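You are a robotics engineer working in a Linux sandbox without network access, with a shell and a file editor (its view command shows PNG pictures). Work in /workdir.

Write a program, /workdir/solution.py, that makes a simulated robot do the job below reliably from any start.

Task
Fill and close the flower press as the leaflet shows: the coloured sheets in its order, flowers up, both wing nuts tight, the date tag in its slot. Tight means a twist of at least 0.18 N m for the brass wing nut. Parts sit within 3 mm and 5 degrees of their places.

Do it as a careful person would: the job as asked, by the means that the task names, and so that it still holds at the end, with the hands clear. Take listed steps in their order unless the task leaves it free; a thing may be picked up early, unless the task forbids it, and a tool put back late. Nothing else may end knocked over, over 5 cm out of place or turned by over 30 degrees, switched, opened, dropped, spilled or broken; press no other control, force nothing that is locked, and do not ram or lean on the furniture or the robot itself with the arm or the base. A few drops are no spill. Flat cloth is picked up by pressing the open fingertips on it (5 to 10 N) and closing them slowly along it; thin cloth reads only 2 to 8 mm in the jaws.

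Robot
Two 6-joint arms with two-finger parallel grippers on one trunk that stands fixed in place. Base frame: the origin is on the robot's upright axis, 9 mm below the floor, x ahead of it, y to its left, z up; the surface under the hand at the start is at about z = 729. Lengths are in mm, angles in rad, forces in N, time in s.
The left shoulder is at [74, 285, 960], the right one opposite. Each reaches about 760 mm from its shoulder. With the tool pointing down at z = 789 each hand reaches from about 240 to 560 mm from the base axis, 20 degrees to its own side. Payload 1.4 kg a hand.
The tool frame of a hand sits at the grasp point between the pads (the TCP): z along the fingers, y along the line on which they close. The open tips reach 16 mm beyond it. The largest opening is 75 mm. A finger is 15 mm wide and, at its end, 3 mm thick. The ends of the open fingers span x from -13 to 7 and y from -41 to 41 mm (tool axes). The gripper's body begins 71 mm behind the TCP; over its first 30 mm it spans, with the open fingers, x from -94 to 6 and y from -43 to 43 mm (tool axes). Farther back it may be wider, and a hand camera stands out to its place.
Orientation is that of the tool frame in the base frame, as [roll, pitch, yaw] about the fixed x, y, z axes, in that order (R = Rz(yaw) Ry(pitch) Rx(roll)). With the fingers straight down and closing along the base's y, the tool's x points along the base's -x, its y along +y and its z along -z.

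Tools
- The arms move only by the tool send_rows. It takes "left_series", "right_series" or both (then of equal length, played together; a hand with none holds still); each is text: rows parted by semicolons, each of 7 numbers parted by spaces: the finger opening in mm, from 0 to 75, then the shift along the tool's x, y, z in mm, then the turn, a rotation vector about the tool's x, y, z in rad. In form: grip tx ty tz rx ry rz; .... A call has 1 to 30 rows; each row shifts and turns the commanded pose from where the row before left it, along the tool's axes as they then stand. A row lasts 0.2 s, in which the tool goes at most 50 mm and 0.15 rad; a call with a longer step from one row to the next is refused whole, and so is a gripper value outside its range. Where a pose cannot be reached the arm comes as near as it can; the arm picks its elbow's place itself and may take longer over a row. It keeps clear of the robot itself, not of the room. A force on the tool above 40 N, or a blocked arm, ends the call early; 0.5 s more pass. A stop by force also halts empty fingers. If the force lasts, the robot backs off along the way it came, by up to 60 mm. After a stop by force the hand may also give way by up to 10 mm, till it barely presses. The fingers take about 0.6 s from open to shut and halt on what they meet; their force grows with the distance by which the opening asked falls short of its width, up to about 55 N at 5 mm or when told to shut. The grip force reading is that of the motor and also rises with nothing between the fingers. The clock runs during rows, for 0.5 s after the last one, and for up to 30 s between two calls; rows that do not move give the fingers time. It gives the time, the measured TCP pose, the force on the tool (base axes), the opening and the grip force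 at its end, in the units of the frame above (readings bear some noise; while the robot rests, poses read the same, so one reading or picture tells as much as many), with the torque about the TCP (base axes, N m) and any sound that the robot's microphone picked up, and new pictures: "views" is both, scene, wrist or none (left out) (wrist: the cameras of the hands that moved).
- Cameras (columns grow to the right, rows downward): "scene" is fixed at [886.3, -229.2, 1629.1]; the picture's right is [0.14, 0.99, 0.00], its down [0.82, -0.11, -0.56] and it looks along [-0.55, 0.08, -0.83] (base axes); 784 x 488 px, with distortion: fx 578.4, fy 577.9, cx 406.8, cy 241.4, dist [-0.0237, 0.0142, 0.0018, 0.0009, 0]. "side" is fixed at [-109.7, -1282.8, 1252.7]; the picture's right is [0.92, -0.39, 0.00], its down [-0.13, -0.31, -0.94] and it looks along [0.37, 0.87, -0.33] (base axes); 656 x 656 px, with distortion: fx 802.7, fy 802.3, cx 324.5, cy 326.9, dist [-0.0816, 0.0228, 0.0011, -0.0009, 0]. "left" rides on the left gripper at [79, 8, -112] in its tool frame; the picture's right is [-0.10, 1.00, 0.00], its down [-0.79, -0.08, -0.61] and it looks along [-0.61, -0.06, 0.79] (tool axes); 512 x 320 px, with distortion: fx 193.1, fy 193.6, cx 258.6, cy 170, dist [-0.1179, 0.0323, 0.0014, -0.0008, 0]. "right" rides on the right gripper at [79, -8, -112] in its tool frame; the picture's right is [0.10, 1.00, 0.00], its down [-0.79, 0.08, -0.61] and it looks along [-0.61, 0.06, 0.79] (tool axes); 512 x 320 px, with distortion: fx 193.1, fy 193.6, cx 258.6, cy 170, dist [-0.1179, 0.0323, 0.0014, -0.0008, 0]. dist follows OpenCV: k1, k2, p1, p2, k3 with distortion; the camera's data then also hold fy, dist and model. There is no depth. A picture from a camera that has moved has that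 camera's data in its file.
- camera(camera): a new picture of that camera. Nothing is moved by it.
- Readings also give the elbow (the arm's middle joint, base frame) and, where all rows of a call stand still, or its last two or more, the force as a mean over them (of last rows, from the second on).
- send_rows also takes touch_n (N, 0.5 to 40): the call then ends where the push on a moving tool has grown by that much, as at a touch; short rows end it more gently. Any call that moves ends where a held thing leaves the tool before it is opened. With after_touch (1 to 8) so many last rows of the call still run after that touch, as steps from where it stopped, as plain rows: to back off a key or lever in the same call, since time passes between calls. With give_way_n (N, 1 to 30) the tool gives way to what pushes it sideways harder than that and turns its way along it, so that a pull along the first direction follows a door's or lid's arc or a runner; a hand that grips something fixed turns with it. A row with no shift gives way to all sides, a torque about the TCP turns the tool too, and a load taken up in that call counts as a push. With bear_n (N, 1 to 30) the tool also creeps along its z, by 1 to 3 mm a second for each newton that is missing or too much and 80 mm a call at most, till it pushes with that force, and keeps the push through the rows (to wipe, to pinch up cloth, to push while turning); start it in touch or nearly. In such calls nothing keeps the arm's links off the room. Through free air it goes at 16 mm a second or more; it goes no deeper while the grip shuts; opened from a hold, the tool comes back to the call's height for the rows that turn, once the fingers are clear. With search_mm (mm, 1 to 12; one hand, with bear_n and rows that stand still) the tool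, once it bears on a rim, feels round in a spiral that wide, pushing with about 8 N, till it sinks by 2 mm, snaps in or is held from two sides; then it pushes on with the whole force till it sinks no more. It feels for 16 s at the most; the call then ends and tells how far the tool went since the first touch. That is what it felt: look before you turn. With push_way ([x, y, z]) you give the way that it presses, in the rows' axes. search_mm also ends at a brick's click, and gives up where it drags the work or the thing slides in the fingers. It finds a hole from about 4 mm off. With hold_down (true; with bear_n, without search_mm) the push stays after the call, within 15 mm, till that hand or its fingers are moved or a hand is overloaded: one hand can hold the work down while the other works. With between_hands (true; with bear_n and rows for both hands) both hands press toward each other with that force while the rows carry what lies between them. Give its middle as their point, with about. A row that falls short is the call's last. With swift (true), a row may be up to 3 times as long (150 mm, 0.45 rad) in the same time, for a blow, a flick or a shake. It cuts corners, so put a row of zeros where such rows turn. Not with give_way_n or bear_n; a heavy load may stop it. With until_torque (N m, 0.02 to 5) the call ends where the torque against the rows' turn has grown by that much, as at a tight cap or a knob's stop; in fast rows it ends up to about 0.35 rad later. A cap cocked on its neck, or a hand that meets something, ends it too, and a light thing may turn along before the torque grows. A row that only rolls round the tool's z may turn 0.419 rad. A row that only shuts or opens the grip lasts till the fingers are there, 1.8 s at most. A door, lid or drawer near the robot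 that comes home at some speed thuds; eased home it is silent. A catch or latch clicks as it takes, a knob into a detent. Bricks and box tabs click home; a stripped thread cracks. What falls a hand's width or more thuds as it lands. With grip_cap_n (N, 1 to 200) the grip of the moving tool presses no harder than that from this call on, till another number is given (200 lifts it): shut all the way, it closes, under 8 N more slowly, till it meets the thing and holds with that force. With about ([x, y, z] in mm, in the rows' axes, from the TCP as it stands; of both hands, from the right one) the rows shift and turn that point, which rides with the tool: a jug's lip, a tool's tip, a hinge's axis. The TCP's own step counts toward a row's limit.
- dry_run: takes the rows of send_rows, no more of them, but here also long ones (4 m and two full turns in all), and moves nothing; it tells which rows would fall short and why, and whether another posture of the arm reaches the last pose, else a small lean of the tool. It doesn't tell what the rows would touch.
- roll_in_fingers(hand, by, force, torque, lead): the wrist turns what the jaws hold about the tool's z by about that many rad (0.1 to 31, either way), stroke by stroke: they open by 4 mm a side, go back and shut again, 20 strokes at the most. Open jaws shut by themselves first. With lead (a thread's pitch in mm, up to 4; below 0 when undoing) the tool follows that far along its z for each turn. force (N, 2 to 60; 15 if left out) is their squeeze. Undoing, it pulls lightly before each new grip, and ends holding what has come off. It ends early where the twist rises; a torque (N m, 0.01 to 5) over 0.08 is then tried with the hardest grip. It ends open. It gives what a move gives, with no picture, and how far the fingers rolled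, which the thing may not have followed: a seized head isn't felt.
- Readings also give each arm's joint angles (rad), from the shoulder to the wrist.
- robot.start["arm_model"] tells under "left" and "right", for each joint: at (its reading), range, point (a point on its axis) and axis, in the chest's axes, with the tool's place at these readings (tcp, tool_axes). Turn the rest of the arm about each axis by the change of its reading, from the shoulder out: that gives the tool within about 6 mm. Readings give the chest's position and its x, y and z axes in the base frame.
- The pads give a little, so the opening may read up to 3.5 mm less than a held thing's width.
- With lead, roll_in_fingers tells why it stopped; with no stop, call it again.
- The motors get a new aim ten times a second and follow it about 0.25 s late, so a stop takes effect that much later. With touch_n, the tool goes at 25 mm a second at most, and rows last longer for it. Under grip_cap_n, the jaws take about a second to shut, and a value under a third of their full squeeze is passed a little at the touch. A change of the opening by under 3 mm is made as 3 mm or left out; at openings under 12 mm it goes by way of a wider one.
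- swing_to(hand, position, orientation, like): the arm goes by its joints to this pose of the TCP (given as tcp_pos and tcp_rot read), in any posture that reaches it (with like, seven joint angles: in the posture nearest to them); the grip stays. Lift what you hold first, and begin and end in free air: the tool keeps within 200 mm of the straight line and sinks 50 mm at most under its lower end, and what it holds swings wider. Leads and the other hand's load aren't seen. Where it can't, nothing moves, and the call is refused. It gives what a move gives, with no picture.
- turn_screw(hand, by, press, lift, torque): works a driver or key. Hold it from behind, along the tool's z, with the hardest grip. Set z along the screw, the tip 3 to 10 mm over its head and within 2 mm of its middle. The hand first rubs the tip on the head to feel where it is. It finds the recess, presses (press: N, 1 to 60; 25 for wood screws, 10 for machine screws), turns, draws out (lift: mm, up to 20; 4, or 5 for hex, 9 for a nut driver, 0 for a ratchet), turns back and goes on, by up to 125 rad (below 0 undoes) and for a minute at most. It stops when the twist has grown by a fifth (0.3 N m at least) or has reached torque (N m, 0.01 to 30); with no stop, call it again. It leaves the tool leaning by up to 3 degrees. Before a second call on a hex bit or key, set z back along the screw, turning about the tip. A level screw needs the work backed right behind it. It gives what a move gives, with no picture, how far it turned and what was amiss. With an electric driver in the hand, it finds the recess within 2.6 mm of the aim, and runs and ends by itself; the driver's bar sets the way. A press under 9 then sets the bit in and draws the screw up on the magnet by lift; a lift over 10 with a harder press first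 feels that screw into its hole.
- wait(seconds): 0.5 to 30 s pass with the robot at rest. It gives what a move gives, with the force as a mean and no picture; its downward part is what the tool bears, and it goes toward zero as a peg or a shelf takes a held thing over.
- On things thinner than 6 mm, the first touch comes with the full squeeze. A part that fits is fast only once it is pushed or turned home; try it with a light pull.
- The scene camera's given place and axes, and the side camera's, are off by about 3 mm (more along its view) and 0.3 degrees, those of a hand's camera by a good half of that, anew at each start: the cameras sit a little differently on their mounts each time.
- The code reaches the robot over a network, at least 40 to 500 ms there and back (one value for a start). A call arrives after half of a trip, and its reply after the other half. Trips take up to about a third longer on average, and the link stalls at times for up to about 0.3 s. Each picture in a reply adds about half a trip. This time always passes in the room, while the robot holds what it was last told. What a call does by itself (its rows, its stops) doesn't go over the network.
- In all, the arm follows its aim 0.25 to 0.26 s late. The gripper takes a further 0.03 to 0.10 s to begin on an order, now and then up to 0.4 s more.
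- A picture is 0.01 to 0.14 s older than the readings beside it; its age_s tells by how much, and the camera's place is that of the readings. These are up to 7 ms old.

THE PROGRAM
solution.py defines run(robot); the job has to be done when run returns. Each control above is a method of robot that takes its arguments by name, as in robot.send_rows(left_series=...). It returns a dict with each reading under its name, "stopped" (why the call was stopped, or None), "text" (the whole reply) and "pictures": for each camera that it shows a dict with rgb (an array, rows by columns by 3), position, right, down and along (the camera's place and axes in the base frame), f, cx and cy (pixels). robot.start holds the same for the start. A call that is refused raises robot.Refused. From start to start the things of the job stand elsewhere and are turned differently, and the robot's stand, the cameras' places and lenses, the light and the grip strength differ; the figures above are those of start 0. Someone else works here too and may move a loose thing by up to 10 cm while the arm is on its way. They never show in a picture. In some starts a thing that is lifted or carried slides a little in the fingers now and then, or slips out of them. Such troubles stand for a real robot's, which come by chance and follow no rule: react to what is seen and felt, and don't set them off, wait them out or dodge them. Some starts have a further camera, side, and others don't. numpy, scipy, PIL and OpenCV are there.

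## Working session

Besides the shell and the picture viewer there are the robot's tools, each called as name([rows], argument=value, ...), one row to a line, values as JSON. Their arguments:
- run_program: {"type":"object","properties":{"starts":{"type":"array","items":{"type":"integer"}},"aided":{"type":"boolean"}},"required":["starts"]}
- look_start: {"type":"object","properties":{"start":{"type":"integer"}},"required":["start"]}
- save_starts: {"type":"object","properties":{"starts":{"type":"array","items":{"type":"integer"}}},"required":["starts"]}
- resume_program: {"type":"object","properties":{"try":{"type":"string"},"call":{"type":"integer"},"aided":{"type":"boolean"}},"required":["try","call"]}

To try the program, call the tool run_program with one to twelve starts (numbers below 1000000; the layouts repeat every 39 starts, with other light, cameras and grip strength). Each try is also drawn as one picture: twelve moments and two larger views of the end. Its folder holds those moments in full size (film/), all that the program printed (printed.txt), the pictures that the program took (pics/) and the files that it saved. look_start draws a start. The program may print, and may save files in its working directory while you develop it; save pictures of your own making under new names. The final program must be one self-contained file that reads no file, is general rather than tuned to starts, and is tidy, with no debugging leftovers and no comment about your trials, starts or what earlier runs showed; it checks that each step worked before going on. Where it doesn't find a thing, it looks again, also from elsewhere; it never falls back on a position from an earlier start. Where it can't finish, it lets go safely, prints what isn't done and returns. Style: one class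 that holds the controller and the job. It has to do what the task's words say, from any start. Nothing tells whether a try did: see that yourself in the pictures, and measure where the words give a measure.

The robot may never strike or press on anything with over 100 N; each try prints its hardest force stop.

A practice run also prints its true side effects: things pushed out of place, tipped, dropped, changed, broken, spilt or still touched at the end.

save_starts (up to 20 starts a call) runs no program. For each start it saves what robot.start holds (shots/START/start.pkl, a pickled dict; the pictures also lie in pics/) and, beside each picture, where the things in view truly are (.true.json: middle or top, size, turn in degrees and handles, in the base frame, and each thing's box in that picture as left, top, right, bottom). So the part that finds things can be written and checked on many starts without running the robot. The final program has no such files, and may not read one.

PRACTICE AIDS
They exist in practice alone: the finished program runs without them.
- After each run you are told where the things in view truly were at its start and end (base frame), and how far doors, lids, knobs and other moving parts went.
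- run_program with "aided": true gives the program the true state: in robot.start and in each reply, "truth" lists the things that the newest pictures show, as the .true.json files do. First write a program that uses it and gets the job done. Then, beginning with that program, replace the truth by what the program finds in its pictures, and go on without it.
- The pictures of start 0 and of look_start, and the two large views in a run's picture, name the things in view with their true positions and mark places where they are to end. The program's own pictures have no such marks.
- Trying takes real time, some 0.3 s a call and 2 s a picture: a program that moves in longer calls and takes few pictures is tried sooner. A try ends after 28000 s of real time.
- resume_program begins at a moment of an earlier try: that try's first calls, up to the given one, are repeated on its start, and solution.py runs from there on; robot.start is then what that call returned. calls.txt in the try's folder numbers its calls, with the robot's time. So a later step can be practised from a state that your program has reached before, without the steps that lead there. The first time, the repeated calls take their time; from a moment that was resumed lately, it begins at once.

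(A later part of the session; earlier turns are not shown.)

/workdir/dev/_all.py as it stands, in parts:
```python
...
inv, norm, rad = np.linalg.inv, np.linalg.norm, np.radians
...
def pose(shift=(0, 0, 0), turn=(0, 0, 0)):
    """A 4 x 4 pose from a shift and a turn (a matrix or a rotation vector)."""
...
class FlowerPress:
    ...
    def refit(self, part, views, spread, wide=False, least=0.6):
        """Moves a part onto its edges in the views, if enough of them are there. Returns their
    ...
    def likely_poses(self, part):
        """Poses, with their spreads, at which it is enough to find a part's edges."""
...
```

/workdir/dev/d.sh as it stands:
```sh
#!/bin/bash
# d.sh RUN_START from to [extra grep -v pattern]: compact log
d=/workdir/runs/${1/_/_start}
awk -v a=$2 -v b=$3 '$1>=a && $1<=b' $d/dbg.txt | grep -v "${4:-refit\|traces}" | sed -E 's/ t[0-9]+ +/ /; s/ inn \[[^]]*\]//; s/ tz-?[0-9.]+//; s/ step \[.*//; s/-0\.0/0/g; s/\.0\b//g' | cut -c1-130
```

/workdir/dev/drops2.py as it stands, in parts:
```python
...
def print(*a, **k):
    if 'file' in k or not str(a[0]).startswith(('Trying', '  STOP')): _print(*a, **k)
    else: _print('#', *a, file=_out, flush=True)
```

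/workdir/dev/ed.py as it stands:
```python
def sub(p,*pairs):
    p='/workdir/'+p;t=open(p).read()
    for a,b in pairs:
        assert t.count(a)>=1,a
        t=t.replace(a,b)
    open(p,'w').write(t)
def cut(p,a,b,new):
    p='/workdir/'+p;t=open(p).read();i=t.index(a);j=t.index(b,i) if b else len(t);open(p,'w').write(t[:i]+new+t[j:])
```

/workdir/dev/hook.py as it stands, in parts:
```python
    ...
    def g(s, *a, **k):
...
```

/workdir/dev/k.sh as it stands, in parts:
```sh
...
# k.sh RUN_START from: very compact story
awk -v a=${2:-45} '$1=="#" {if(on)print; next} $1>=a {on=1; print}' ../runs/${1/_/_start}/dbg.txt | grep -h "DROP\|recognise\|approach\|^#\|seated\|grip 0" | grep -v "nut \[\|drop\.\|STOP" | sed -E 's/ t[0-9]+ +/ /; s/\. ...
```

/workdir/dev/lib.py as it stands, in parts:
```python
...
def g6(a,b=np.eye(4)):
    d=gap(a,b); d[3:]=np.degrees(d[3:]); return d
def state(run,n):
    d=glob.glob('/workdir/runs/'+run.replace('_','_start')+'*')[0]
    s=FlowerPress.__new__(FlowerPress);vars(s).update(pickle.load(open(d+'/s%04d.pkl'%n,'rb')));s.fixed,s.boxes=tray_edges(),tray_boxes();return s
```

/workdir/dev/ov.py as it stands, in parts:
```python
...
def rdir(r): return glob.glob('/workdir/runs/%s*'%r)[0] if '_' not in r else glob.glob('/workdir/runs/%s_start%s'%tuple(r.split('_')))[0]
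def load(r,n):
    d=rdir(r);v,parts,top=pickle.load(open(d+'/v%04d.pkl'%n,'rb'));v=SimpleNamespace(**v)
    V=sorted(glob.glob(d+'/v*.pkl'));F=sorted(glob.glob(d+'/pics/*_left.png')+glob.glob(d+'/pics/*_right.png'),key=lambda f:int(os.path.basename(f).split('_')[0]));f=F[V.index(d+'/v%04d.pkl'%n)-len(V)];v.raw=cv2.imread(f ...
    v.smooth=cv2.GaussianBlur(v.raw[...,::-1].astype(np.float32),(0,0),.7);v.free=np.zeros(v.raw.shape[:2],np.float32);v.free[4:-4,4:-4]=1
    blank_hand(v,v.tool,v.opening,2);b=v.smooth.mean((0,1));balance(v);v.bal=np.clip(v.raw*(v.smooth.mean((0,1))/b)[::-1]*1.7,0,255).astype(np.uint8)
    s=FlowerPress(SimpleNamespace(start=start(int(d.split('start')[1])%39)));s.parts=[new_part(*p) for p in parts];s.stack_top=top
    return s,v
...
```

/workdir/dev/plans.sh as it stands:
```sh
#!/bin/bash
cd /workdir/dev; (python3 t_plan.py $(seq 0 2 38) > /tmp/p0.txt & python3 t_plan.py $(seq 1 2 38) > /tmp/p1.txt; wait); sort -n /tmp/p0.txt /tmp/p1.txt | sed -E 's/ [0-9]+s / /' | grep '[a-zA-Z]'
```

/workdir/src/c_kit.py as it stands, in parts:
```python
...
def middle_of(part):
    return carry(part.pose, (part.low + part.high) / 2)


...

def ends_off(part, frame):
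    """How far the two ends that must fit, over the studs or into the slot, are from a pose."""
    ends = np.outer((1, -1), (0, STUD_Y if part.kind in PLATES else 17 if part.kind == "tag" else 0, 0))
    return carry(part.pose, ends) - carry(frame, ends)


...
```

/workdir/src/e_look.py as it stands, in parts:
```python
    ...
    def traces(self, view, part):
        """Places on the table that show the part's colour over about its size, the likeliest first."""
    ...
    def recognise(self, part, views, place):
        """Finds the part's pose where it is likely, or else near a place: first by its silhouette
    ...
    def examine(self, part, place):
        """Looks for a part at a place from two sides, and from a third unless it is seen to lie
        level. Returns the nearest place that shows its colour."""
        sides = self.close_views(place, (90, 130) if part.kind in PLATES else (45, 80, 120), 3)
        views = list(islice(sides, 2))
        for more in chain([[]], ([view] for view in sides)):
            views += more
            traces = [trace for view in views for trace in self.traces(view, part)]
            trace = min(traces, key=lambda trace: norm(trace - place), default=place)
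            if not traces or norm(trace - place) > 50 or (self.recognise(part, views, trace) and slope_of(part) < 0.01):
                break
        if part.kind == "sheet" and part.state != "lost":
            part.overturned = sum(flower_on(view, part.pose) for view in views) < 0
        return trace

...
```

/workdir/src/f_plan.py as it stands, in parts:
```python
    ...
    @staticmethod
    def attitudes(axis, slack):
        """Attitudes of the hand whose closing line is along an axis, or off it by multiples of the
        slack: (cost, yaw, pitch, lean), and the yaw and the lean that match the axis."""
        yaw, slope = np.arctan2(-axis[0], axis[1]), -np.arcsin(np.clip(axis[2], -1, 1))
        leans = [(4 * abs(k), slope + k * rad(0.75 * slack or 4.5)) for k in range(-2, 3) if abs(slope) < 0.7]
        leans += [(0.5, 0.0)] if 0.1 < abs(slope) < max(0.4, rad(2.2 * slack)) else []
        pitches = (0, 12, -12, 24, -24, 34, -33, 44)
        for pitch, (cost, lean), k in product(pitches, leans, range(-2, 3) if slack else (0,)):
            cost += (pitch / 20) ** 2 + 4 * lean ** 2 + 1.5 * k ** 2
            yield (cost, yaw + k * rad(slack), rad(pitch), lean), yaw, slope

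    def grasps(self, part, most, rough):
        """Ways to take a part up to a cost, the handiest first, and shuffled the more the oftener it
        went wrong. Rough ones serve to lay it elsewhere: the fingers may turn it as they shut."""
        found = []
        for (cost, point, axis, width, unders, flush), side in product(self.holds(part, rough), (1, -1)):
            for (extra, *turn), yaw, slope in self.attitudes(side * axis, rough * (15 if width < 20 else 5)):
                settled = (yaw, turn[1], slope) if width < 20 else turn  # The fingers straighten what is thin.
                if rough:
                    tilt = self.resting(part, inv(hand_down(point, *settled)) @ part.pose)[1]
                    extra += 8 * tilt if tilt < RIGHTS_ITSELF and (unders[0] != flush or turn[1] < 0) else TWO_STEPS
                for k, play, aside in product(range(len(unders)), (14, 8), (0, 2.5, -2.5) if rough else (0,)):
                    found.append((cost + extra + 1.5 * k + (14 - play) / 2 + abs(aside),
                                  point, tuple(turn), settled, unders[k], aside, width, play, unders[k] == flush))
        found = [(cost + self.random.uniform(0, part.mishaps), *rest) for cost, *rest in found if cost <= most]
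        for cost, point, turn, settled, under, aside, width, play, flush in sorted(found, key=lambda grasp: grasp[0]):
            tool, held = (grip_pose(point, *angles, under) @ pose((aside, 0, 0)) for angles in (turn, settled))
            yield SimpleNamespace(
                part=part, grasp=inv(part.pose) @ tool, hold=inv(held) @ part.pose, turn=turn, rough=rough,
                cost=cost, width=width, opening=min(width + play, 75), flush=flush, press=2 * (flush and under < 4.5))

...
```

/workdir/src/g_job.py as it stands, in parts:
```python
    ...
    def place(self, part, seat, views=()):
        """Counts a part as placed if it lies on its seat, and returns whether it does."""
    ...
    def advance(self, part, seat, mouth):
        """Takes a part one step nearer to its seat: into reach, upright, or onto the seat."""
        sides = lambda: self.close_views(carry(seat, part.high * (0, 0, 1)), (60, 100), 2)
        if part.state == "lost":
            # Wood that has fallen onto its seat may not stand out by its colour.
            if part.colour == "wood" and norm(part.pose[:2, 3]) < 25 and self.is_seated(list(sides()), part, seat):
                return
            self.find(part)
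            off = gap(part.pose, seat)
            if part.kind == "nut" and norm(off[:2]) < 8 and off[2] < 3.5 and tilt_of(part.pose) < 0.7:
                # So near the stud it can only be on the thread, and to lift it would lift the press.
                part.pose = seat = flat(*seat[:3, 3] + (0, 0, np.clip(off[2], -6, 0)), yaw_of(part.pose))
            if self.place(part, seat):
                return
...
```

View /workdir/v/m.png

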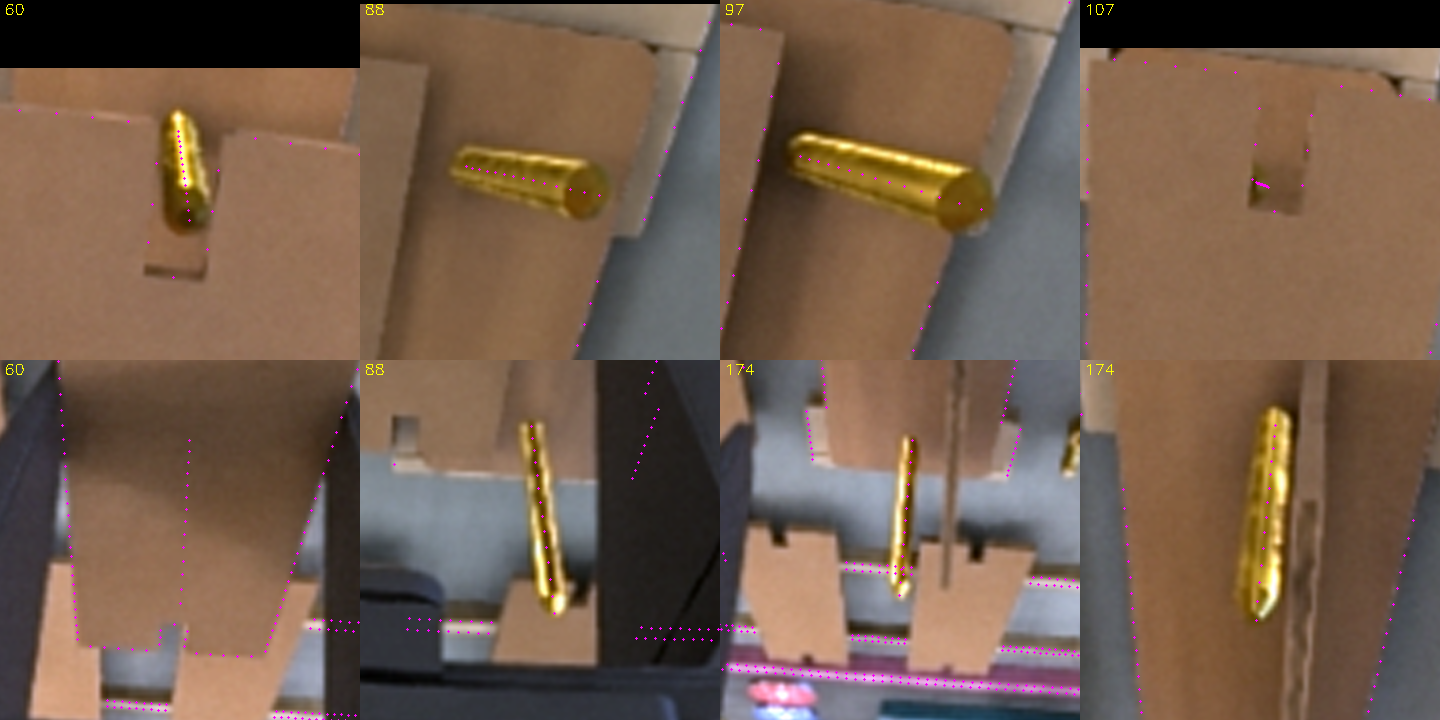

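```bash
cd /workdir/dev && ./plans.sh > /tmp/before.txt; cat > /tmp/e.py <<'E'
from ed import *
sub('src/f_plan.py',
("""    def attitudes(axis, slack):
        \"\"\"Attitudes of the hand whose closing line is along an axis, or off it by multiples of the
        slack: (cost, yaw, pitch, lean), and the yaw and the lean that match the axis.\"\"\"
""", """    def attitudes(axis, width, rough):
        \"\"\"Attitudes of the hand whose closing line is along an axis or a little off it: (cost, yaw,
        pitch, lean), and the yaw and the lean that match the axis.\"\"\"
        slack = rough * (15 if width < 20 else 5)
"""),
("if 0.1 < abs(slope) < max(0.4, rad(2.2 * slack)) else []", "if width < 40 and 0.1 < abs(slope) < max(0.4, rad(2.2 * slack)) else []"),
("self.attitudes(side * axis, rough * (15 if width < 20 else 5))", "self.attitudes(side * axis, width, rough)"),
("""                for k, play, aside in product(range(len(unders)), (14, 8), (0, 2.5, -2.5) if rough else (0,)):
""", """                lower_edge = flush + abs(turn[2] - slope) * width / 2 if width > 40 else -np.inf
                deep_enough = [k for k, under in enumerate(unders) if under >= lower_edge]
                for k, play, aside in product(deep_enough, (14, 8), (0, 2.5, -2.5) if rough else (0,)):
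"""))
sub('src/e_look.py', ("""            trace = min(traces, key""", """            traces = traces or [place] * wood_on_wood(part, place)
            trace = min(traces, key"""))
sub('src/g_job.py', ("""            # Wood that has fallen onto its seat may not stand out by its colour.
            if part.colour == "wood" and norm(part.pose[:2, 3]) < 25 and self""", """            if wood_on_wood(part, middle_of(part)) and self"""))
sub('src/c_kit.py', ('''def ends_off(part, frame):''', '''def wood_on_wood(part, place):
    """Whether a part at this place may not stand out from the press by its colour."""
    return part.colour == "wood" and bool(norm(place[:2]) < 25)


def ends_off(part, frame):'''))
E
PYTHONPATH=.:$PYTHONPATH python3 /tmp/e.py; ./plans.sh > /tmp/after.txt; diff /tmp/before.txt /tmp/after.txt | head; wc -l /tmp/after.txt
cat > /tmp/t.py <<'E'
from ov import *
for r,n0,nss in (('052_2010',157,((170,174),(162,166,170))),('052_2003',181,(None,))):
    s = state(r, n0); g = [p for p in s.parts if p.state=='lost'][0]
    V=[int(f[-8:-4]) for f in sorted(glob.glob(rdir(r)+'/v*.pkl'))]
    for ns in nss:
        ns=[min(V,key=lambda k:abs(k-n)) for n in ns] if ns else V[-2:]
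        views=[load(r,n)[1] for n in ns]; g.state='lost'
        print(r,ns,[t.round() for v in views for t in s.traces(v,g)],s.recognise(g,views,np.array((-4,1,19.))),g6(g.pose),g.fit.share)
E
PYTHONPATH=.:$PYTHONPATH python3 /tmp/t.py
```

```text
4c4
< 4 pin:r90/34/0/o0 spa:l-90/34/0/o-30 H-116:r30 H-16:l30 spa:l90/-24/-4/o68 H-120:l30 D-24:l40 D-24:l40 H-40:l40 top:l90/-12/-9/o68 tag:l-90/34/0
---
> 4 pin:r90/34/0/o0 spa:l-90/34/0/o-30 H-116:r30 H-16:l30 **FAIL spacer H-120:l30 D-24:l40 D-24:l40 H-40:l40 **FAIL top tag:l-90/34/0
32 /tmp/after.txt
052_2010 [170, 174] [] False [-4.03  1.07 42.76 -0.54 -0.13  0.28] 0.0
052_2010 [162, 166, 170] [] False [-4.03  1.07 42.76 -0.54 -0.13  0.28] 0.6366572015756504
052_2003 [179, 189] [array([29., 43., 18.]), array([-25.,  83.,  18.])] False [-0.86 -1.05 59.46 -0.67 -4.8   0.19] 0.32135775928235705
```

```bash
cd /workdir/dev && cat > /tmp/e.py <<'E'
from ed import *
sub('src/f_plan.py',
("""                deep_enough = [k for k, under in enumerate(unders) if under >= lower_edge]
                for k, play, aside in product(deep_enough, (14, 8), (0, 2.5, -2.5) if rough else (0,)):
                    found.append((cost + extra + 1.5 * k + (14 - play) / 2 + abs(aside),
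""", """                for k, play, aside in product(range(len(unders)), (14, 8), (0, 2.5, -2.5) if rough else (0,)):
                    found.append((cost + extra + 1.5 * k + 6 * (unders[k] < lower_edge) + (14 - play) / 2 + abs(aside),
"""))
E
PYTHONPATH=.:$PYTHONPATH python3 /tmp/e.py; ./plans.sh > /tmp/after.txt; diff /tmp/before.txt /tmp/after.txt | head
cat > /tmp/t.py <<'E'
from ov import *
import re
ims=[]
for d in sorted(glob.glob('../runs/05[12]_*')):
    r=d.split('/')[-1].replace('start','');L=open(d+'/dbg.txt').read().split('\n')
    for i,l in enumerate(L):
        m=re.match(r'(\d+) t\d+ +===== spacer',l)
        if m and int(m[1])>50:
            s=state(r,int(m[1])); G=[p for p in s.parts if p.state=='lost']
            if not G or s.stack_top>14: continue
            g=G[0]; j=next(k for k in range(i,len(L)) if 'find spacer' in L[k]); ns=[int(x.split()[0]) for x in L[j:] if ' look ' in x][:2]
            if len(ns)<2: ns=[int(x.split()[0]) for x in L[i:] if ' look ' in x][:2]
            views=[load(r,n)[1] for n in ns];o=[]
            for fr,sp in s.likely_poses(g):
                g.pose=fr; o.append('%.2f %s'%(s.refit(g,views,sp,wide=True,least=0),g6(g.pose).round().astype(int).tolist()))
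            print(r,m[1],*o)
E
PYTHONPATH=.:$PYTHONPATH python3 /tmp/t.py
```

```text
051_2001 67 0.51 [18, -1, 37, 0, 71, 0] 0.46 [-2, 6, 40, 1, -41, 0]
051_2002 67 0.31 [3, 7, 39, 0, 54, 2] 0.48 [-15, 0, 37, -2, -60, 0]
051_2002 96 0.41 [10, 9, 41, -1, 58, -1] 0.54 [-11, 9, 40, 0, -68, 0]
051_2003 65 0.46 [13, -6, 41, 0, 83, 0] 0.47 [-16, 5, 42, 0, -64, 0]
051_2004 67 0.44 [0, 4, 48, -1, 72, 0] 0.46 [-16, -4, 47, 1, -65, -1]
051_2005 63 0.61 [13, 4, 35, 0, 59, 0] 0.23 [-6, 3, 39, 0, -64, 0]
051_2005 83 0.71 [6, 3, 36, 0, 61, 1] 0.51 [-8, 16, 42, 3, -89, 0]
051_2006 61 0.42 [15, -2, 45, 0, 62, 0] 0.24 [-5, 9, 41, 0, -67, 0]
052_2003 57 0.37 [7, 1, 45, 1, 84, 1] 0.35 [-7, 10, 43, 1, -96, -1]
052_2003 94 0.30 [4, 15, 42, 1, 96, 2] 0.37 [-3, -4, 43, -4, -57, 1]Traceback (most recent call last):
  File "/tmp/t.py", line 11, in <module>
    g=G[0]; j=next(k for k in range(i,len(L)) if 'find spacer' in L[k]); ns=[int(x.split()[0]) for x in L[j:] if ' look ' in x][:2]
              ~~~~^^^^^^^^^^^^^^^^^^^^^^^^^^^^^^^^^^^^^^^^^^^^^^^^^^^^^
StopIteration
```

```bash
cd /workdir/dev && cat > /tmp/e.py <<'E'
from ed import *
sub('src/e_look.py', ("""            traces = traces or [place] * wood_on_wood(part, place)
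""", ""))
sub('src/g_job.py', ("""            if wood_on_wood(part, middle_of(part)) and self""", """            # Wood that has fallen onto its seat may not stand out by its colour.
            if part.colour == "wood" and norm(part.pose[:2, 3]) < 25 and self"""))
cut('src/c_kit.py', 'def wood_on_wood', 'def ends_off', '')
E
PYTHONPATH=.:$PYTHONPATH python3 /tmp/e.py; cd /workdir; dev/res.sh 050_5067 287
```

```text
1997 solution.py
```

resume_program(try="050_start5067", call=287)

```text
start 5067: the program ran to its end; ended at 1896 s after 748 calls; force stops 0; side effects: none; picture: runs/053_start5067/film.png
truly, at the start (base frame, mm): corrugated spacer middle [386.0, 101.0, 743.0], turned -97.0 degrees; daisy blotter sheet middle [508.0, -407.0, 742.0], turned -97.0 degrees; corrugated spacer middle [475.0, 90.0, 743.0], turned -97.0 degrees; violet blotter sheet middle [329.0, -386.0, 742.0], turned -97.0 degrees; corrugated spacer middle [564.0, 80.0, 743.0], turned -97.0 degrees; poppy blotter sheet middle [597.0, -417.0, 742.0], turned -97.0 degrees; corrugated spacer middle [654.0, 70.0, 743.0], turned -97.0 degrees; fern blotter sheet middle [418.0, -396.0, 742.0], turned -97.0 degrees; corrugated spacer middle [564.0, -167.0, 743.0], turned -97.0 degrees; flower press top middle [645.0, -176.0, 747.0], turned -97.0 degrees; brass washer middle [374.0, -89.0, 741.0], turned -97.0 degrees; brass washer middle [361.0, -198.0, 741.0], turned -97.0 degrees; date tag middle [367.0, -144.0, 756.0], turned -97.0 degrees; brass wing nut middle [605.0, -47.0, 738.0], turned -32.0 degrees; brass wing nut middle [332.0, -95.0, 738.0], turned -79.0 degrees; badge press ram middle [480.0, 392.0, 855.0], slid to -0.0 (shut 0.0, open 52.0)
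truly, at the end (base frame, mm): corrugated spacer middle [485.0, -157.0, 751.0], turned -96.0 degrees; daisy blotter sheet middle [485.0, -157.0, 754.0], turned -96.0 degrees; corrugated spacer middle [484.0, -157.0, 757.0], turned -96.0 degrees; violet blotter sheet middle [484.0, -157.0, 760.0], turned -96.0 degrees; corrugated spacer middle [483.0, -157.0, 763.0], turned -96.0 degrees; poppy blotter sheet middle [483.0, -156.0, 766.0], turned -96.0 degrees; corrugated spacer middle [461.0, 100.0, 743.0], turned -99.0 degrees; fern blotter sheet middle [482.0, -157.0, 772.0], turned -96.0 degrees; corrugated spacer middle [483.0, -156.0, 769.0], turned -95.0 degrees; flower press top middle [645.0, -176.0, 747.0], turned -97.0 degrees; brass washer middle [374.0, -89.0, 741.0], turned -97.0 degrees; brass washer middle [361.0, -198.0, 741.0], turned -97.0 degrees; date tag middle [367.0, -144.0, 756.0], turned -97.0 degrees; brass wing nut middle [605.0, -47.0, 738.0], turned -32.0 degrees; brass wing nut middle [332.0, -95.0, 738.0], turned -79.0 degrees; badge press lever middle [465.0, 394.0, 1069.0], turned to -0.0 degrees (shut 0.0, open 70.0)
truly, parts that move: badge press ram slides from 0 (shut) to 52 (open) mm: -0 at the start, -0 to -0 on the way, -0 at the end; badge press lever turns from 0 (shut) to 70 (open) degrees: -0 at the start, -0 to -0 on the way, -0 at the end
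  STOP 55 stopped in row 12 (right hand): the held thing left the tool; the commanded pose is now the measured one
Trying again: the right arm didn't finish a move (stopped in row 12 (right hand): the held thing left the tool; the commanded pose is now the measured one).
  STOP 95 stopped in row 11 (right hand): the held thing left the tool; the commanded pose is now the measured one
Trying again: the right arm didn't finish a move (stopped in row 11 (right hand): the held thing left the tool; the commanded pose is now the measured one).
Trying again: the spacer doesn't lie in the fingers as it should.
Trying again: the spacer doesn't go in.
Trying again: the spacer doesn't go in.
Trying again: the spacer doesn't lie in the fingers as it should.
Trying again: the spacer doesn't lie in the fingers as it should.
Trying again: the spacer doesn't go in.
Trying again: the spacer doesn't lie in the fingers as it should.
Trying again: the spacer doesn't go in.
Stopped: the spacer doesn't go in. Not done: spacer, top, washer, washer, nut, nut, tag.
calls 748 real 3267 s, of it robot 3218 s
```

```bash
cd /workdir/dev && ./d.sh 053_5067 0 112 'refit\|pre-open\|traces' | sed 's/ n[0-9]* / /; s/look //' | cut -c1-90
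```

```text
0 ===== green sheet
0 find green sheet
5 r [-5.1 7.1 132.9 119.7 -0.2 0.1] 0.93 o74.6 F [-1 0.9 1.4]
8 r [7.4 -8.1 129.5 -59.8 0 -0.2] 0.87 o74.6 F [-0.2 0.1 1.1]
8 recognise True green sheet [7 -6.5 63.2 2 84.7 -2.3] tilt 85 
11 r [-26.2 -16.2 126.2 29.9 23.9 -0.5] 0.91 o74.6 F [-0.5 1 1.7]
11 recognise True green sheet [7.5 3.8 63 1.9 84.7 -2.4] tilt 85 
11 approach right green sheet [5.8 4.8 92 -92.8 0 -5.3] 15.8 
14 r [7.8 4.8 120.9 -92.7 0 -6.1] 0.97 o15.8 F [-1 1.1 1.3]
16 r [5.6 4.1 100.7 -92.7 0.4 -5.1] 0.96 o15.8 F [-4.4 -0.6 -0.4]
16 shift [0 0 -8.7]
18 grip 0 1 52.3
22 r [-79.4 -244.1 81.8 -90.5 -0.6 -31.9] 1.00 o1.8 F [-0.3 0.2 2]
24 r [-78.9 -244.3 69.6 -89.9 -0.1 -32.6] 0.99 o1.8 F [0.8 1.2 2.1]
24 shift [0 0 -11.3]
26 grip 11.8 11.8 0.1
26 shift [0 0 20]
27 ===== green sheet
27 find green sheet
31 r [-61.9 -252 96.4 -90 0.2 -0.7] 0.90 o74.8 F [0.2 0.8 1.4]
35 r [-63.3 -233.9 94.3 89.8 -0.1 -0.4] 0.90 o74.8 F [0.4 0.4 0.7]
35 recognise True green sheet [-76 -242.1 10 0 0 0.7] tilt 0 
35 approach right green sheet [-76 -241.3 21 -89.3 0 0] 66 
39 r [-75.9 -241.3 49.5 -89.4 0 -0.4] 1.00 o65.8 F [-0.7 0.3 2.6]
41 r [-75.8 -241.1 31.3 -89.5 -0.3 0.4] 0.98 o65.8 F [-2.1 1.9 1.9]
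41 shift [0 0 -10.3]
43 grip 0 51.8 6.1
44 r [-76.3 -241.4 20.3 -89.3 -0.4 0.2] 0.99 o51.8 F [1.2 0.8 0.3]
44 shift [0 0 20]
46 r [-75.5 -241.7 37.4 -89.3 -0.3 0.2] 1.00 o51.8 F [0.5 -0.5 -2.8]
46 insert [0 0.8 85.3 -90 0 0]
50 r [1.5 0 100.1 -90.2 -0.1 -0.3] 1.00 o51.8 F [-1.2 -0.3 1.8]
52 r [1 0.3 89.2 -90 0 -0.1] 0.99 o51.8 F [0.1 1.4 2.3]
54 r [0.6 1.3 88 -89.9 0 -0.1] 0.98 o51.8 F [0.1 0.6 1.3]
54 sink green sheet 8.5 [0.4 0.5 3.7 0.7 0.5 3.6]
54 shift [0 0 -12.2]
56 grip 58 57.7 0
56 !! shift the right arm didn't finish a move (stopped in row 12 (right hand): the held t
56 !! sink the right arm didn't finish a move (stopped in row 12 (right hand): the held th
56 !! insert the right arm didn't finish a move (stopped in row 12 (right hand): the held 
56 !! advance the right arm didn't finish a move (stopped in row 12 (right hand): the held
56 ===== green sheet
56 find green sheet
61 r [2.5 -8.8 130.8 -60.4 0.2 0] 0.82 o74.6 F [-6.4 -0.6 -0.4]
64 r [-2.4 11.7 131.7 89.9 0.3 0.4] 0.91 o74.6 F [0.2 0.6 1.9]
67 r [70.5 5.4 93.9 -89.9 0 -0.1] 0.87 o74.6 F [0.7 1.5 1.8]
71 r [37.5 16.8 91.1 -0.1 24.3 -0.2] 0.77 o74.6 F [-0.1 -0.5 1.1]
71 recognise True green sheet [67 0.4 18.6 -0.1 18.7 -0.1] tilt 19 
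75 r [69.9 -13.9 89 90 24.4 0.3] 0.78 o74.6 F [-6.3 -0.9 0.2]
75 recognise True green sheet [66.4 0.8 10 0 0 0] tilt 0 
75 approach right green sheet [66.4 0.7 23 -90 0 0] 60 
79 r [66.9 0.9 51.7 -89.7 -0.4 -0.2] 0.97 o59.8 F [-6.9 -0.8 1.8]
81 r [66.1 1.3 34.4 -90.2 0 0.1] 0.97 o59.8 F [-2.5 -0.1 1]
81 shift [0 0 -11.4]
83 grip 0 51.7 5.6
84 r [68.7 1.3 22.7 -90 -0.1 -0.4] 0.95 o51.7 F [-0.8 -0.8 0.9]
84 shift [0 0 20]
86 r [65.5 0.3 35 -90 0.1 0.4] 0.97 o51.7 F [0.3 0.4 -2.2]
86 insert [0 -0.1 87.3 -90 0 0]
90 r [1.1 -0.8 101.6 -90.2 0.1 -0.2] 1.00 o51.7 F [-0.5 0 1.4]
92 r [-0.6 0.3 90.2 -90.1 0.1 -0.1] 0.99 o51.7 F [-0.7 0.4 2]
94 r [0.2 -0.6 90.2 -90.3 0.2 0.2] 0.99 o51.7 F [-4.2 -1.7 1.2]
94 sink green sheet 8.5 [0.1 -0.4 4.5 -0.2 -0.4 3.1]
94 shift [0 0 -13]
96 grip 58 57.6 0
96 !! shift the right arm didn't finish a move (stopped in row 11 (right hand): the held t
96 !! sink the right arm didn't finish a move (stopped in row 11 (right hand): the held th
96 !! insert the right arm didn't finish a move (stopped in row 11 (right hand): the held 
96 !! advance the right arm didn't finish a move (stopped in row 11 (right hand): the held
96 ===== green sheet
96 find green sheet
101 r [-1.6 -10.8 131.7 -90.2 0.1 -0.3] 0.94 o74.6 F [-1.7 0.1 1.2]
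104 r [3.7 9.6 130 59.8 -0.3 0] 0.81 o74.6 F [2.2 1.2 1.2]
104 recognise True green sheet [-4.5 0.9 71.6 0.4 72.4 -2.5] tilt 72 
107 r [-32.3 0.9 124.7 0 24.6 -0.5] 0.70 o74.6 F [-2.4 -0.6 0.8]
107 recognise True green sheet [-0.2 -0.2 70 -2 62.4 -3.7] tilt 62 
107 approach right green sheet [-8.2 2 97.2 -90.3 0 0] 15.8 
110 r [-5.6 1.7 127.2 -90.2 0.3 -0.7] 0.98 o15.8 F [0.1 0.8 1.7]
112 r [-8.9 1.2 105.5 -90.4 0.2 0.3] 0.94 o15.8 F [-4.3 -0.1 0.7]
112 shift [0 0 -8.3]
```

```bash
cd /workdir; wc -l src/*.py; cat dev/build.sh; ls runs | tail -20
```

```text
   132 src/a_geom.py
   229 src/b_vision.py
   306 src/c_kit.py
   314 src/d_ctrl.py
   308 src/e_look.py
   250 src/f_plan.py
   374 src/g_job.py
     4 src/z_run.py
  1917 total
#!/bin/bash
cd /workdir
if [ "$1" = final ]; then cat src/[a-z]_*.py > solution.py; else cat src/[a-z]_*.py dev/rec.py "$@" | sed 's/^        view.sure = fit/        view.fit = fit; view.sure = fit/; s/^            part.pose = fit.motion @ part.pose/&; part.fit = fit/' > solution.py; fi
python3 -m py_compile solution.py && wc -l solution.py
050_start5067
050_start5068
050_start5069
050_start5100
050_start5102
051_start2001
051_start2002
051_start2003
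051_start2004
051_start2005
051_start2006
052_start2002
052_start2003
052_start2005
052_start2007
052_start2008
052_start2009
052_start2010
052_start2011
053_start5067
```

```bash
cd /workdir; cat src/g_job.py src/z_run.py
```

```text
    # ------------------------------------------------------------ handling

    def approach(self, plan):
        """Brings the fingers down to the planned grasp, following the part as the camera shows it."""
        arm, part, planned = plan.arm, plan.part, plan.part.pose
        view = self.travel(arm, raised(part.pose @ plan.grasp, 28), plan.opening)
        for attempt in range(6):
            hidden = len(self.edges_of(view, part)) < 20
            steady = np.multiply(SLIDING, 0.03 if part.kind == "tag" else 0.2)
            there = hidden or self.follow(part, view, steady, SLIDING)
            if not there or norm(gap(part.pose, planned)[:3]) > 6:
                part.state = "lost"
                raise RuntimeError(f"the {part.name} isn't where it was")
            step = gap(part.pose @ plan.grasp, view.tool)
            if attempt and norm(step[:2]) < 0.8 + 0.3 * attempt:
                return self.shift(arm, (0, 0, step[2] - plan.press), 40)
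            view = self.land(arm, raised(part.pose @ plan.grasp, min(part.high[2] + 9, 18)))
        raise RuntimeError(f"the {arm.name} hand doesn't settle over the {part.name}")

    def take(self, plan):
        arm, part = plan.arm, plan.part
        self.approach(plan)
        self.set_grip(arm, 0, GRIP_FORCE[part.kind])
        arm.held, arm.hold, arm.width, lay = part, plan.hold, min(plan.width, arm.opening + 2), part.pose
        arm.origin, part.state = (lay @ plan.grasp, corners_of(part)[:, 2].min()), "held"
        if arm.opening < 0.7 or (abs(arm.opening - plan.width) > min(4, 0.7 * plan.width) and not plan.rough):
            self.release(arm, plan.opening)
            raise RuntimeError(f"the fingers didn't close on the {part.name} as they should")
        if not plan.rough:
            slid = gap(inv(self.look(arm).tool) @ lay, arm.hold)
            arm.hold = nudge(arm.hold, slid * (1, 0, 1, 0, 1, 0))
            self.shift(arm, (0, 0, 20), 50)
            self.watch(arm, self.look(arm))

    def release(self, arm, opening):
        self.part_with(arm)
        self.set_grip(arm, opening)
        self.shift(arm, (0, 0, 20), 60)

    def set_down(self, arm, frame):
        """Lowers the held part to a pose and lets go of it."""
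        goal = frame @ inv(arm.hold)
        self.travel(arm, raised(goal, 25))
        view = self.land(arm, raised(goal, 12))
        self.shift(arm, (0, 0, gap(goal, view.tool)[2]), 30)
        self.release(arm, min(arm.opening + 10, 75))

    @staticmethod
    def lined_up(arm, tool, frame):
        """The tool pose near this one at which the held part has a pose; a slight tilt is let be."""
        step = gap(frame, tool @ arm.hold)
        step[3:5] *= norm(step[3:5]) > 0.025
        return nudge(tool @ arm.hold, step) @ inv(arm.hold)

    def press_shift(self, view):
        """How the closed press sits in its cradle, where it has a little play."""
        for part in self.parts:
            if part.kind == "top" and part.state == "placed":
                self.refit(part, [view], np.multiply(SLIDING, 0.1))
                return flat(*part.pose[:2, 3], 0, wrap(yaw_of(part.pose), np.pi))
        return np.eye(4)

    def sink(self, arm, over, depth):
        """Lowers the held part to a depth under a pose. Returns whether it went most of the way; a
        washer or a nut has to do so freely, as it may tip over the stud's end instead."""
        free = arm.force[2] + 4
        for _ in range(2):
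            self.shift(arm, (0, 0, -depth - ends_off(arm.held, over)[:, 2].max()), 7)
            self.watch(arm, self.look(arm))
            if arm.held.colour == "brass" and arm.force[2] > max(free, 4):
                return False
            sunk = ends_off(arm.held, over)[:, 2].max() < -0.6 * depth
            if sunk or arm.force[2] > 7:
                break
        return sunk

    def insert(self, plan, seat):
        """Lines the held part up over the studs or the slot, lowers it there and lets go."""
        arm, part, planned = plan.arm, plan.part, plan.over @ inv(plan.hold)
        depth = 6.5 if part.kind == "nut" else 8.5  # A nut stays clear of the thread while it may be drawn back.
        tool, unseen_slides = self.lined_up(arm, planned, plan.over), [4, -8]
        view = self.travel(arm, raised(tool, 14))
        self.watch(arm, view)
        over = self.press_shift(view) @ plan.over
        for attempt in range(14):
            tool = self.lined_up(arm, tool, over)
            askew = norm(gap(tool, planned)[3:]) > (0.15 if part.kind == "nut" else 0.35)
            in_reach = self.margin(arm, raised(tool, 4), arm.opening) >= 0
            if askew or not in_reach or not self.clear(raised(tool, -depth), arm.opening):
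                break
            view = self.land(arm, raised(tool, 4.5))
            self.watch(arm, view)
            over = self.press_shift(view) @ plan.over
            if abs(ends_off(part, over)[:, :2]).max() < LEEWAY[part.kind] + 0.05 * attempt:
                if self.sink(arm, over, depth):
                    return self.lower(plan, seat)
                if part.kind == "tag" and arm.force[2] > 7:
                    # Seen edge on, the tag doesn't show how far it has slid down; the touch does.
                    arm.hold = inv(self.where(arm)) @ at_height(part.pose, min(part.pose[2, 3], over[2, 3]))
                self.shift(arm, (0, 0, 20), 40)
                if part.colour == "brass":
                    if not unseen_slides:
                        break
                    arm.hold = nudge(arm.hold, unseen_slides.pop(0) * unit(gap(arm.hold, arm.mount)[:3] * (1, 0, 1)))
                self.watch(arm, self.look(arm))
        raise RuntimeError(f"the {part.name} doesn't go in")

    def lower(self, plan, seat):
        """Leads the part on toward its seat as far as the fingers have room, and lets go."""
        arm, tool = plan.arm, self.where(plan.arm)
        drops = np.arange(gap(seat, plan.part.pose)[2], 0, 1.0)
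        drop = next((z for z in drops if self.margin(arm, raised(tool, z), plan.opening) > 0
                     and all(self.clear(raised(tool, z - 1), gape) for gape in (arm.opening, plan.opening))), 0)
        arm.origin = None
        self.shift(arm, (0, 0, drop), 40)
        self.release(arm, plan.opening)

    def drag(self, plan):
        """Slides a part most of the way, and then by what the camera shows to be left."""
        arm, part, way = plan.arm, plan.part, unit(plan.step)
        self.approach(plan)
        end, part.state = nudge(part.pose @ plan.grasp, plan.step), "lost"
        self.shift(arm, plan.step - 6 * way, 40)
        part.pose = plan.over
        self.shift(arm, way * np.clip(gap(end, self.look(arm).tool)[:3] @ way, 0, 15))
        self.shift(arm, (0, 0, 25), 60)

    def place(self, part, seat, views=()):
        """Counts a part as placed if it lies on its seat, and returns whether it does."""
        step = gap(part.pose, seat)
        askew = abs(wrap(yaw_of(part.pose), np.pi)) * (part.kind not in ("washer", "nut"))
        if part.overturned or norm(step[:2]) > 3 or abs(step[2]) > 3.5 or max(tilt_of(part.pose), askew) > rad(4):
            return False
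        part.pose, part.state = flat(*seat[:3, 3], yaw_of(part.pose)), "placed"
        self.refit(part, views, np.multiply(SLIDING, 0.1))
        return True

    def is_seated(self, views, part, seat):
        """Whether these views show the part on its seat."""
        before = part.pose, part.state
        part.pose, part.state = flat(*seat[:3, 3], yaw_of(part.pose)), "held"
        plate = part.kind in PLATES
        spread = (1, 1, 2, 0.03, 0.03, 0.03) if plate else (0.6, 0.6, 2, 0.02, 0.02, 0.1)
        colour = PLATE_COLOURS[np.argmax(sum(colour_on(view, part.pose, part.high[2]) for view in views))]
        if not plate or colour == part.colour:
            least = 0.72 if part.colour == "wood" else 0.6
            if self.refit(part, views, spread, least=least) and self.place(part, seat, views):
                return True
        part.pose, part.state = before
        return False

    def recover(self, part, trouble):
        part.mishaps += 1
        if part.mishaps > 8:
            raise LookupError(trouble)
        print(f"Trying again: {trouble}.")
        self.let_go()

    def let_go(self):
        """Puts back what a hand still holds, unless it is already on the press."""
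        for arm in self.arms:
            if arm.held and arm.origin is not None and arm.opening > 0.5 * arm.width:
                tool, level = arm.origin
                sunk = level - corners_of(arm.held, tool @ arm.hold)[:, 2].min()
                with suppress(RuntimeError):
                    self.set_down(arm, raised(tool @ arm.hold, max(sunk, 0) + 0.5))
            if arm.held:
                points = np.vstack([corners_of(arm.held, arm.hold), hand_points(round(arm.opening))[0]])
                room = self.room(carry(self.where(arm), points), most=150).min()
                with suppress(RuntimeError):
                    self.shift(arm, (0, 0, min(0, 3 - room)), touch_n=4)
            if arm.held:
                with suppress(RuntimeError):
                    self.release(arm, min(arm.opening + 10, 75))

    # ------------------------------------------------------------ tightening

    def find_wings(self, nut, view):
        """Sees how a nut on its stud is turned; in doubt, it is as expected."""
        found = []
        for turn in rad(np.arange(0, 180, 20)):
            edges = self.in_view(view, outline(view, nut.pose @ flat(0, 0, 0, turn), nut.pieces, nut.colour), nut)
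            fit = fit_edges([(view, edges)], middle_of(nut), (0.5, 0.5, 0.7, 1e-3, 1e-3, 0.15), (5, 3.5, 2.5, 2))
            found.append((fit.found * (0.75 if turn else 1), turn + fit.step[5]))
        nut.pose = nut.pose @ flat(0, 0, 0, max(found)[1])

    def stroke(self, nut, lowest):
        """Takes a nut by its wings and turns it by up to half a turn. Returns the arm if it has got tight."""
        arm, grasp, first, last = self.plan_stroke(nut)
        nut.pose = flat(*nut.pose[:3, 3], first)
        self.travel(arm, raised(nut.pose @ grasp, 18), WINGS_OPEN)
        for most in (12, 8, 5):
            view = self.land(arm, nut.pose @ grasp)
            miss = norm(gap(nut.pose @ grasp, view.tool)[:3])
            if miss < 2:
                break
            if miss > most:
                raise RuntimeError("the fingers don't get down beside the nut")
        self.find_wings(nut, view)
        if abs(wrap(yaw_of(nut.pose) - first, np.pi)) > 0.3:
            return None
        self.set_grip(arm, 0)
        place, hold = nut.pose[:3, 3] - (0, 0, 1), inv(self.where(arm)) @ nut.pose
        aim = lambda yaw: self.aim_for(arm, flat(*place, yaw) @ grasp)
        try:
            if abs(arm.opening - WINGS_HELD) > 3:
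                nut.state = "lost"
                raise RuntimeError("the fingers didn't close on the nut's wings")
            yaws = np.linspace(first, last, int((first - last) / 0.13) + 2)
            stopped = "torque" in (self.send(arm, [aim(yaw) for yaw in yaws[1:]], until_torque=0.15) or "")
            yaw = first - wrap(first - yaw_of(self.where(arm) @ inv(grasp)) - 1) - 1
            sunk = min(THREAD_PITCH * (first - yaw) / (2 * np.pi), nut.pose[2, 3] - lowest)
            while stopped and arm.torque[2] < TIGHT_READING and yaw > last:
                yaw -= 0.06
                self.go(arm, [aim(yaw)] * 3)
            nut.pose = flat(*nut.pose[:3, 3] - (0, 0, sunk), yaw_of(self.where(arm) @ hold))
            return arm if stopped and arm.torque[2] >= TIGHT_READING else None
        finally:
            self.set_grip(arm, WINGS_OPEN)

    def tighten(self, nut):
        """Screws a nut down stroke by stroke till it bears the twist; its turns or a picture have to
        show that it then sits on its washer."""
        stud, lowest = flat(0, np.sign(nut.pose[1, 3]) * STUD_Y, THREAD_START), self.stack_top + SIZES["washer"][2]
        for _ in range(70):
            self.install(nut, stud)
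            try:
                arm = self.stroke(nut, lowest)
                if arm:
                    self.shift(arm, (0, 0, 20), 60)
                    seat = at_height(nut.pose, lowest)
                    if nut.pose[2, 3] < lowest + 1 or self.is_seated([self.look(arm)], nut, seat):
                        return
                    raise RuntimeError("the nut binds above its washer")
            except MISHAPS as trouble:
                self.recover(nut, trouble)
        raise LookupError("the nut doesn't get tight")

    # ------------------------------------------------------------ the job

    def look_round(self, arm):
        """Views of a hand's half of the tray, from which it learns its true place and its camera's."""
        views = []
        for _ in range(3):
            for x, y, z, yaw, grip in ((-60, 230, 190, 0, 75), (-30, 245, 125, 70, 40), (-70, 80, 125, 0, 10)):
                best = hand_down((x, y * arm.side, z), rad(yaw) * arm.side)
                tools = [nudge(best, k * (self.shoulder(arm) - best[:3, 3])[:2]) for k in (0, 0.1, 0.2, 0.3, -0.2)]
                with suppress(RuntimeError):
                    views.append(self.travel(arm, max(tools, key=lambda tool: self.can_work(arm, tool, 75)), grip))
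            if len(views) > 2 and views[-1].sure and self.calibrate(arm, views):
                return [view for view in views if view.sure]
        raise LookupError(f"the {arm.name} camera doesn't show the tray and the fingers")

    def survey(self):
        """Finds the tray, the true places of the hands and their cameras, and all parts."""
        pictures = self.robot.start["pictures"]
        for _ in range(3):
            tray, merit = max((find_tray(pictures[name], TABLE_HEIGHT) for name in self.fixed_cameras),
                              key=lambda found: found[1])
            if merit:
                break
            for arm in self.arms:
                self.park(arm)
            pictures = {name: self.robot.camera(camera=name)["pictures"][name] for name in self.fixed_cameras}
        else:
            raise LookupError("the tray is nowhere to be seen")
        self.tray = tray
        self.parts = [new_part("base", "wood", np.eye(4), "placed"), new_part("tag", "red", flat(PEG_X, 0, 0))]
        self.parts += [new_part("washer", "brass", flat(PEG_X, y, 9)) for y in (55, -55)]
        overviews = [view_of(pictures[name]) for name in self.fixed_cameras]
        for view in overviews:
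            view.pose = inv(tray) @ view.pose
            balance(view)
        self.parts += name_plates(overviews)
        views = [view for arm in self.arms[::-1] for view in self.look_round(arm)]
        self.parts[4:] = name_plates(views)
        for part in self.parts[1:]:
            if not self.refit(part, views, np.multiply(SLIDING, 0.003)):
                part.state = "lost"
        self.parts += [new_part("nut", "brass", np.eye(4), "lost") for _ in range(2)]
        for part in self.parts:
            if part.state == "lost":
                with suppress(LookupError):  # It may be under a plate, and is looked for again in its turn.
                    self.find(part, views)

    def advance(self, part, seat, mouth):
        """Takes a part one step nearer to its seat: into reach, upright, or onto the seat."""
        sides = lambda: self.close_views(carry(seat, part.high * (0, 0, 1)), (60, 100), 2)
        if part.state == "lost":
            # Wood that has fallen onto its seat may not stand out by its colour.
            if part.colour == "wood" and norm(part.pose[:2, 3]) < 25 and self.is_seated(list(sides()), part, seat):
                return
            self.find(part)
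            off = gap(part.pose, seat)
            if part.kind == "nut" and norm(off[:2]) < 8 and off[2] < 3.5 and tilt_of(part.pose) < 0.7:
                # So near the stud it can only be on the thread, and to lift it would lift the press.
                part.pose = seat = flat(*seat[:3, 3] + (0, 0, np.clip(off[2], -6, 0)), yaw_of(part.pose))
            if self.place(part, seat):
                return
        plate = part.kind in PLATES and tilt_of(part.pose) < STEEP
        plan = self.plan_fitting(part, seat, mouth, 3.9 if plate else 2 if part.kind == "nut" else np.inf)
        if part.kind == "nut" and not part.relaid and (part.mishaps or abs(part.pose[2, 3]) > 1):
            plan = None
        if not plan and plate:
            detour = self.plan_drag(part, seat, mouth)
            if detour:
                return self.drag(detour)
            plan = self.plan_fitting(part, seat, mouth)
        if not plan and not (part.relaid and tilt_of(part.pose) < 0.1):
            detour = self.plan_relay(part, seat, mouth)
            if detour:
                self.take(detour)
                part.relaid = True
                return self.set_down(detour.arm, detour.over)
        plan = plan or self.plan_fitting(part, seat, mouth)
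        if not plan:
            detour = self.plan_freeing(part)
            if detour:
                return self.drag(detour)
            part.state, part.relaid = "lost", False
            raise RuntimeError(f"no hand can take the {part.name} as it lies")
        self.take(plan)
        if part.overturned:  # Laid off centre on the studs' ends, a sheet rolls over onto its other face.
            return self.set_down(plan.arm, nudge(plan.over, (8, 0, 4)))
        self.insert(plan, seat)
        # One view doesn't show a washer caught on its stud, or the tag leaning; the tag is found anew.
        if part.kind == "washer":
            self.is_seated(list(sides()), part, seat)
        elif part.kind != "tag":
            any(self.is_seated([view], part, seat) for view in chain([self.look(plan.arm)], sides()))

    def install(self, part, seat, mouth=STUD_TOP):
        for _ in range(20):
            if part.state == "placed":
                return
            try:
                self.advance(part, seat, mouth)
            except MISHAPS as trouble:
                self.recover(part, trouble)
        raise LookupError(f"the {part.name} can't be put in its place")

    def do_step(self, name, y):
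        """Does one of the leaflet's steps; a washer or a nut goes on the stud at y."""
        free = [part for part in self.parts if part.name == name and part.state != "placed"]
        part = min(free, key=lambda p: p.pose[0, 3] if p.kind in PLATES else -p.pose[1, 3] * y)
        if part.kind in PLATES:
            self.install(part, flat(0, 0, self.stack_top))
            self.stack_top += part.high[2]
        elif part.kind == "washer":
            self.install(part, flat(0, y, self.stack_top))
        elif part.kind == "nut":
            # The second nut presses the stack further, so the first one is tried again after it.
            earlier = [nut for nut in self.parts if nut.kind == "nut" and nut.state == "placed"]
            self.install(part, flat(0, y, THREAD_START))
            for nut in [part] + earlier:
                self.tighten(nut)
        else:
            self.install(part, flat(0, 0, self.stack_top - SLOT_DEPTH), self.stack_top)

    def run(self):
        troubles = *MISHAPS, LookupError, self.robot.Refused
        try:
            self.survey()
            while self.todo:
                self.do_step(self.todo[0], STUD_Y * (1 if len(self.todo) % 2 else -1))
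                self.todo.pop(0)
        except troubles as trouble:
            print(f"Stopped: {trouble}. Not done: {', '.join(self.todo)}.")
        with suppress(*troubles):
            self.let_go()
        for arm in self.arms:
            with suppress(*troubles):
                self.park(arm)


def run(robot):
    FlowerPress(robot).run()
```

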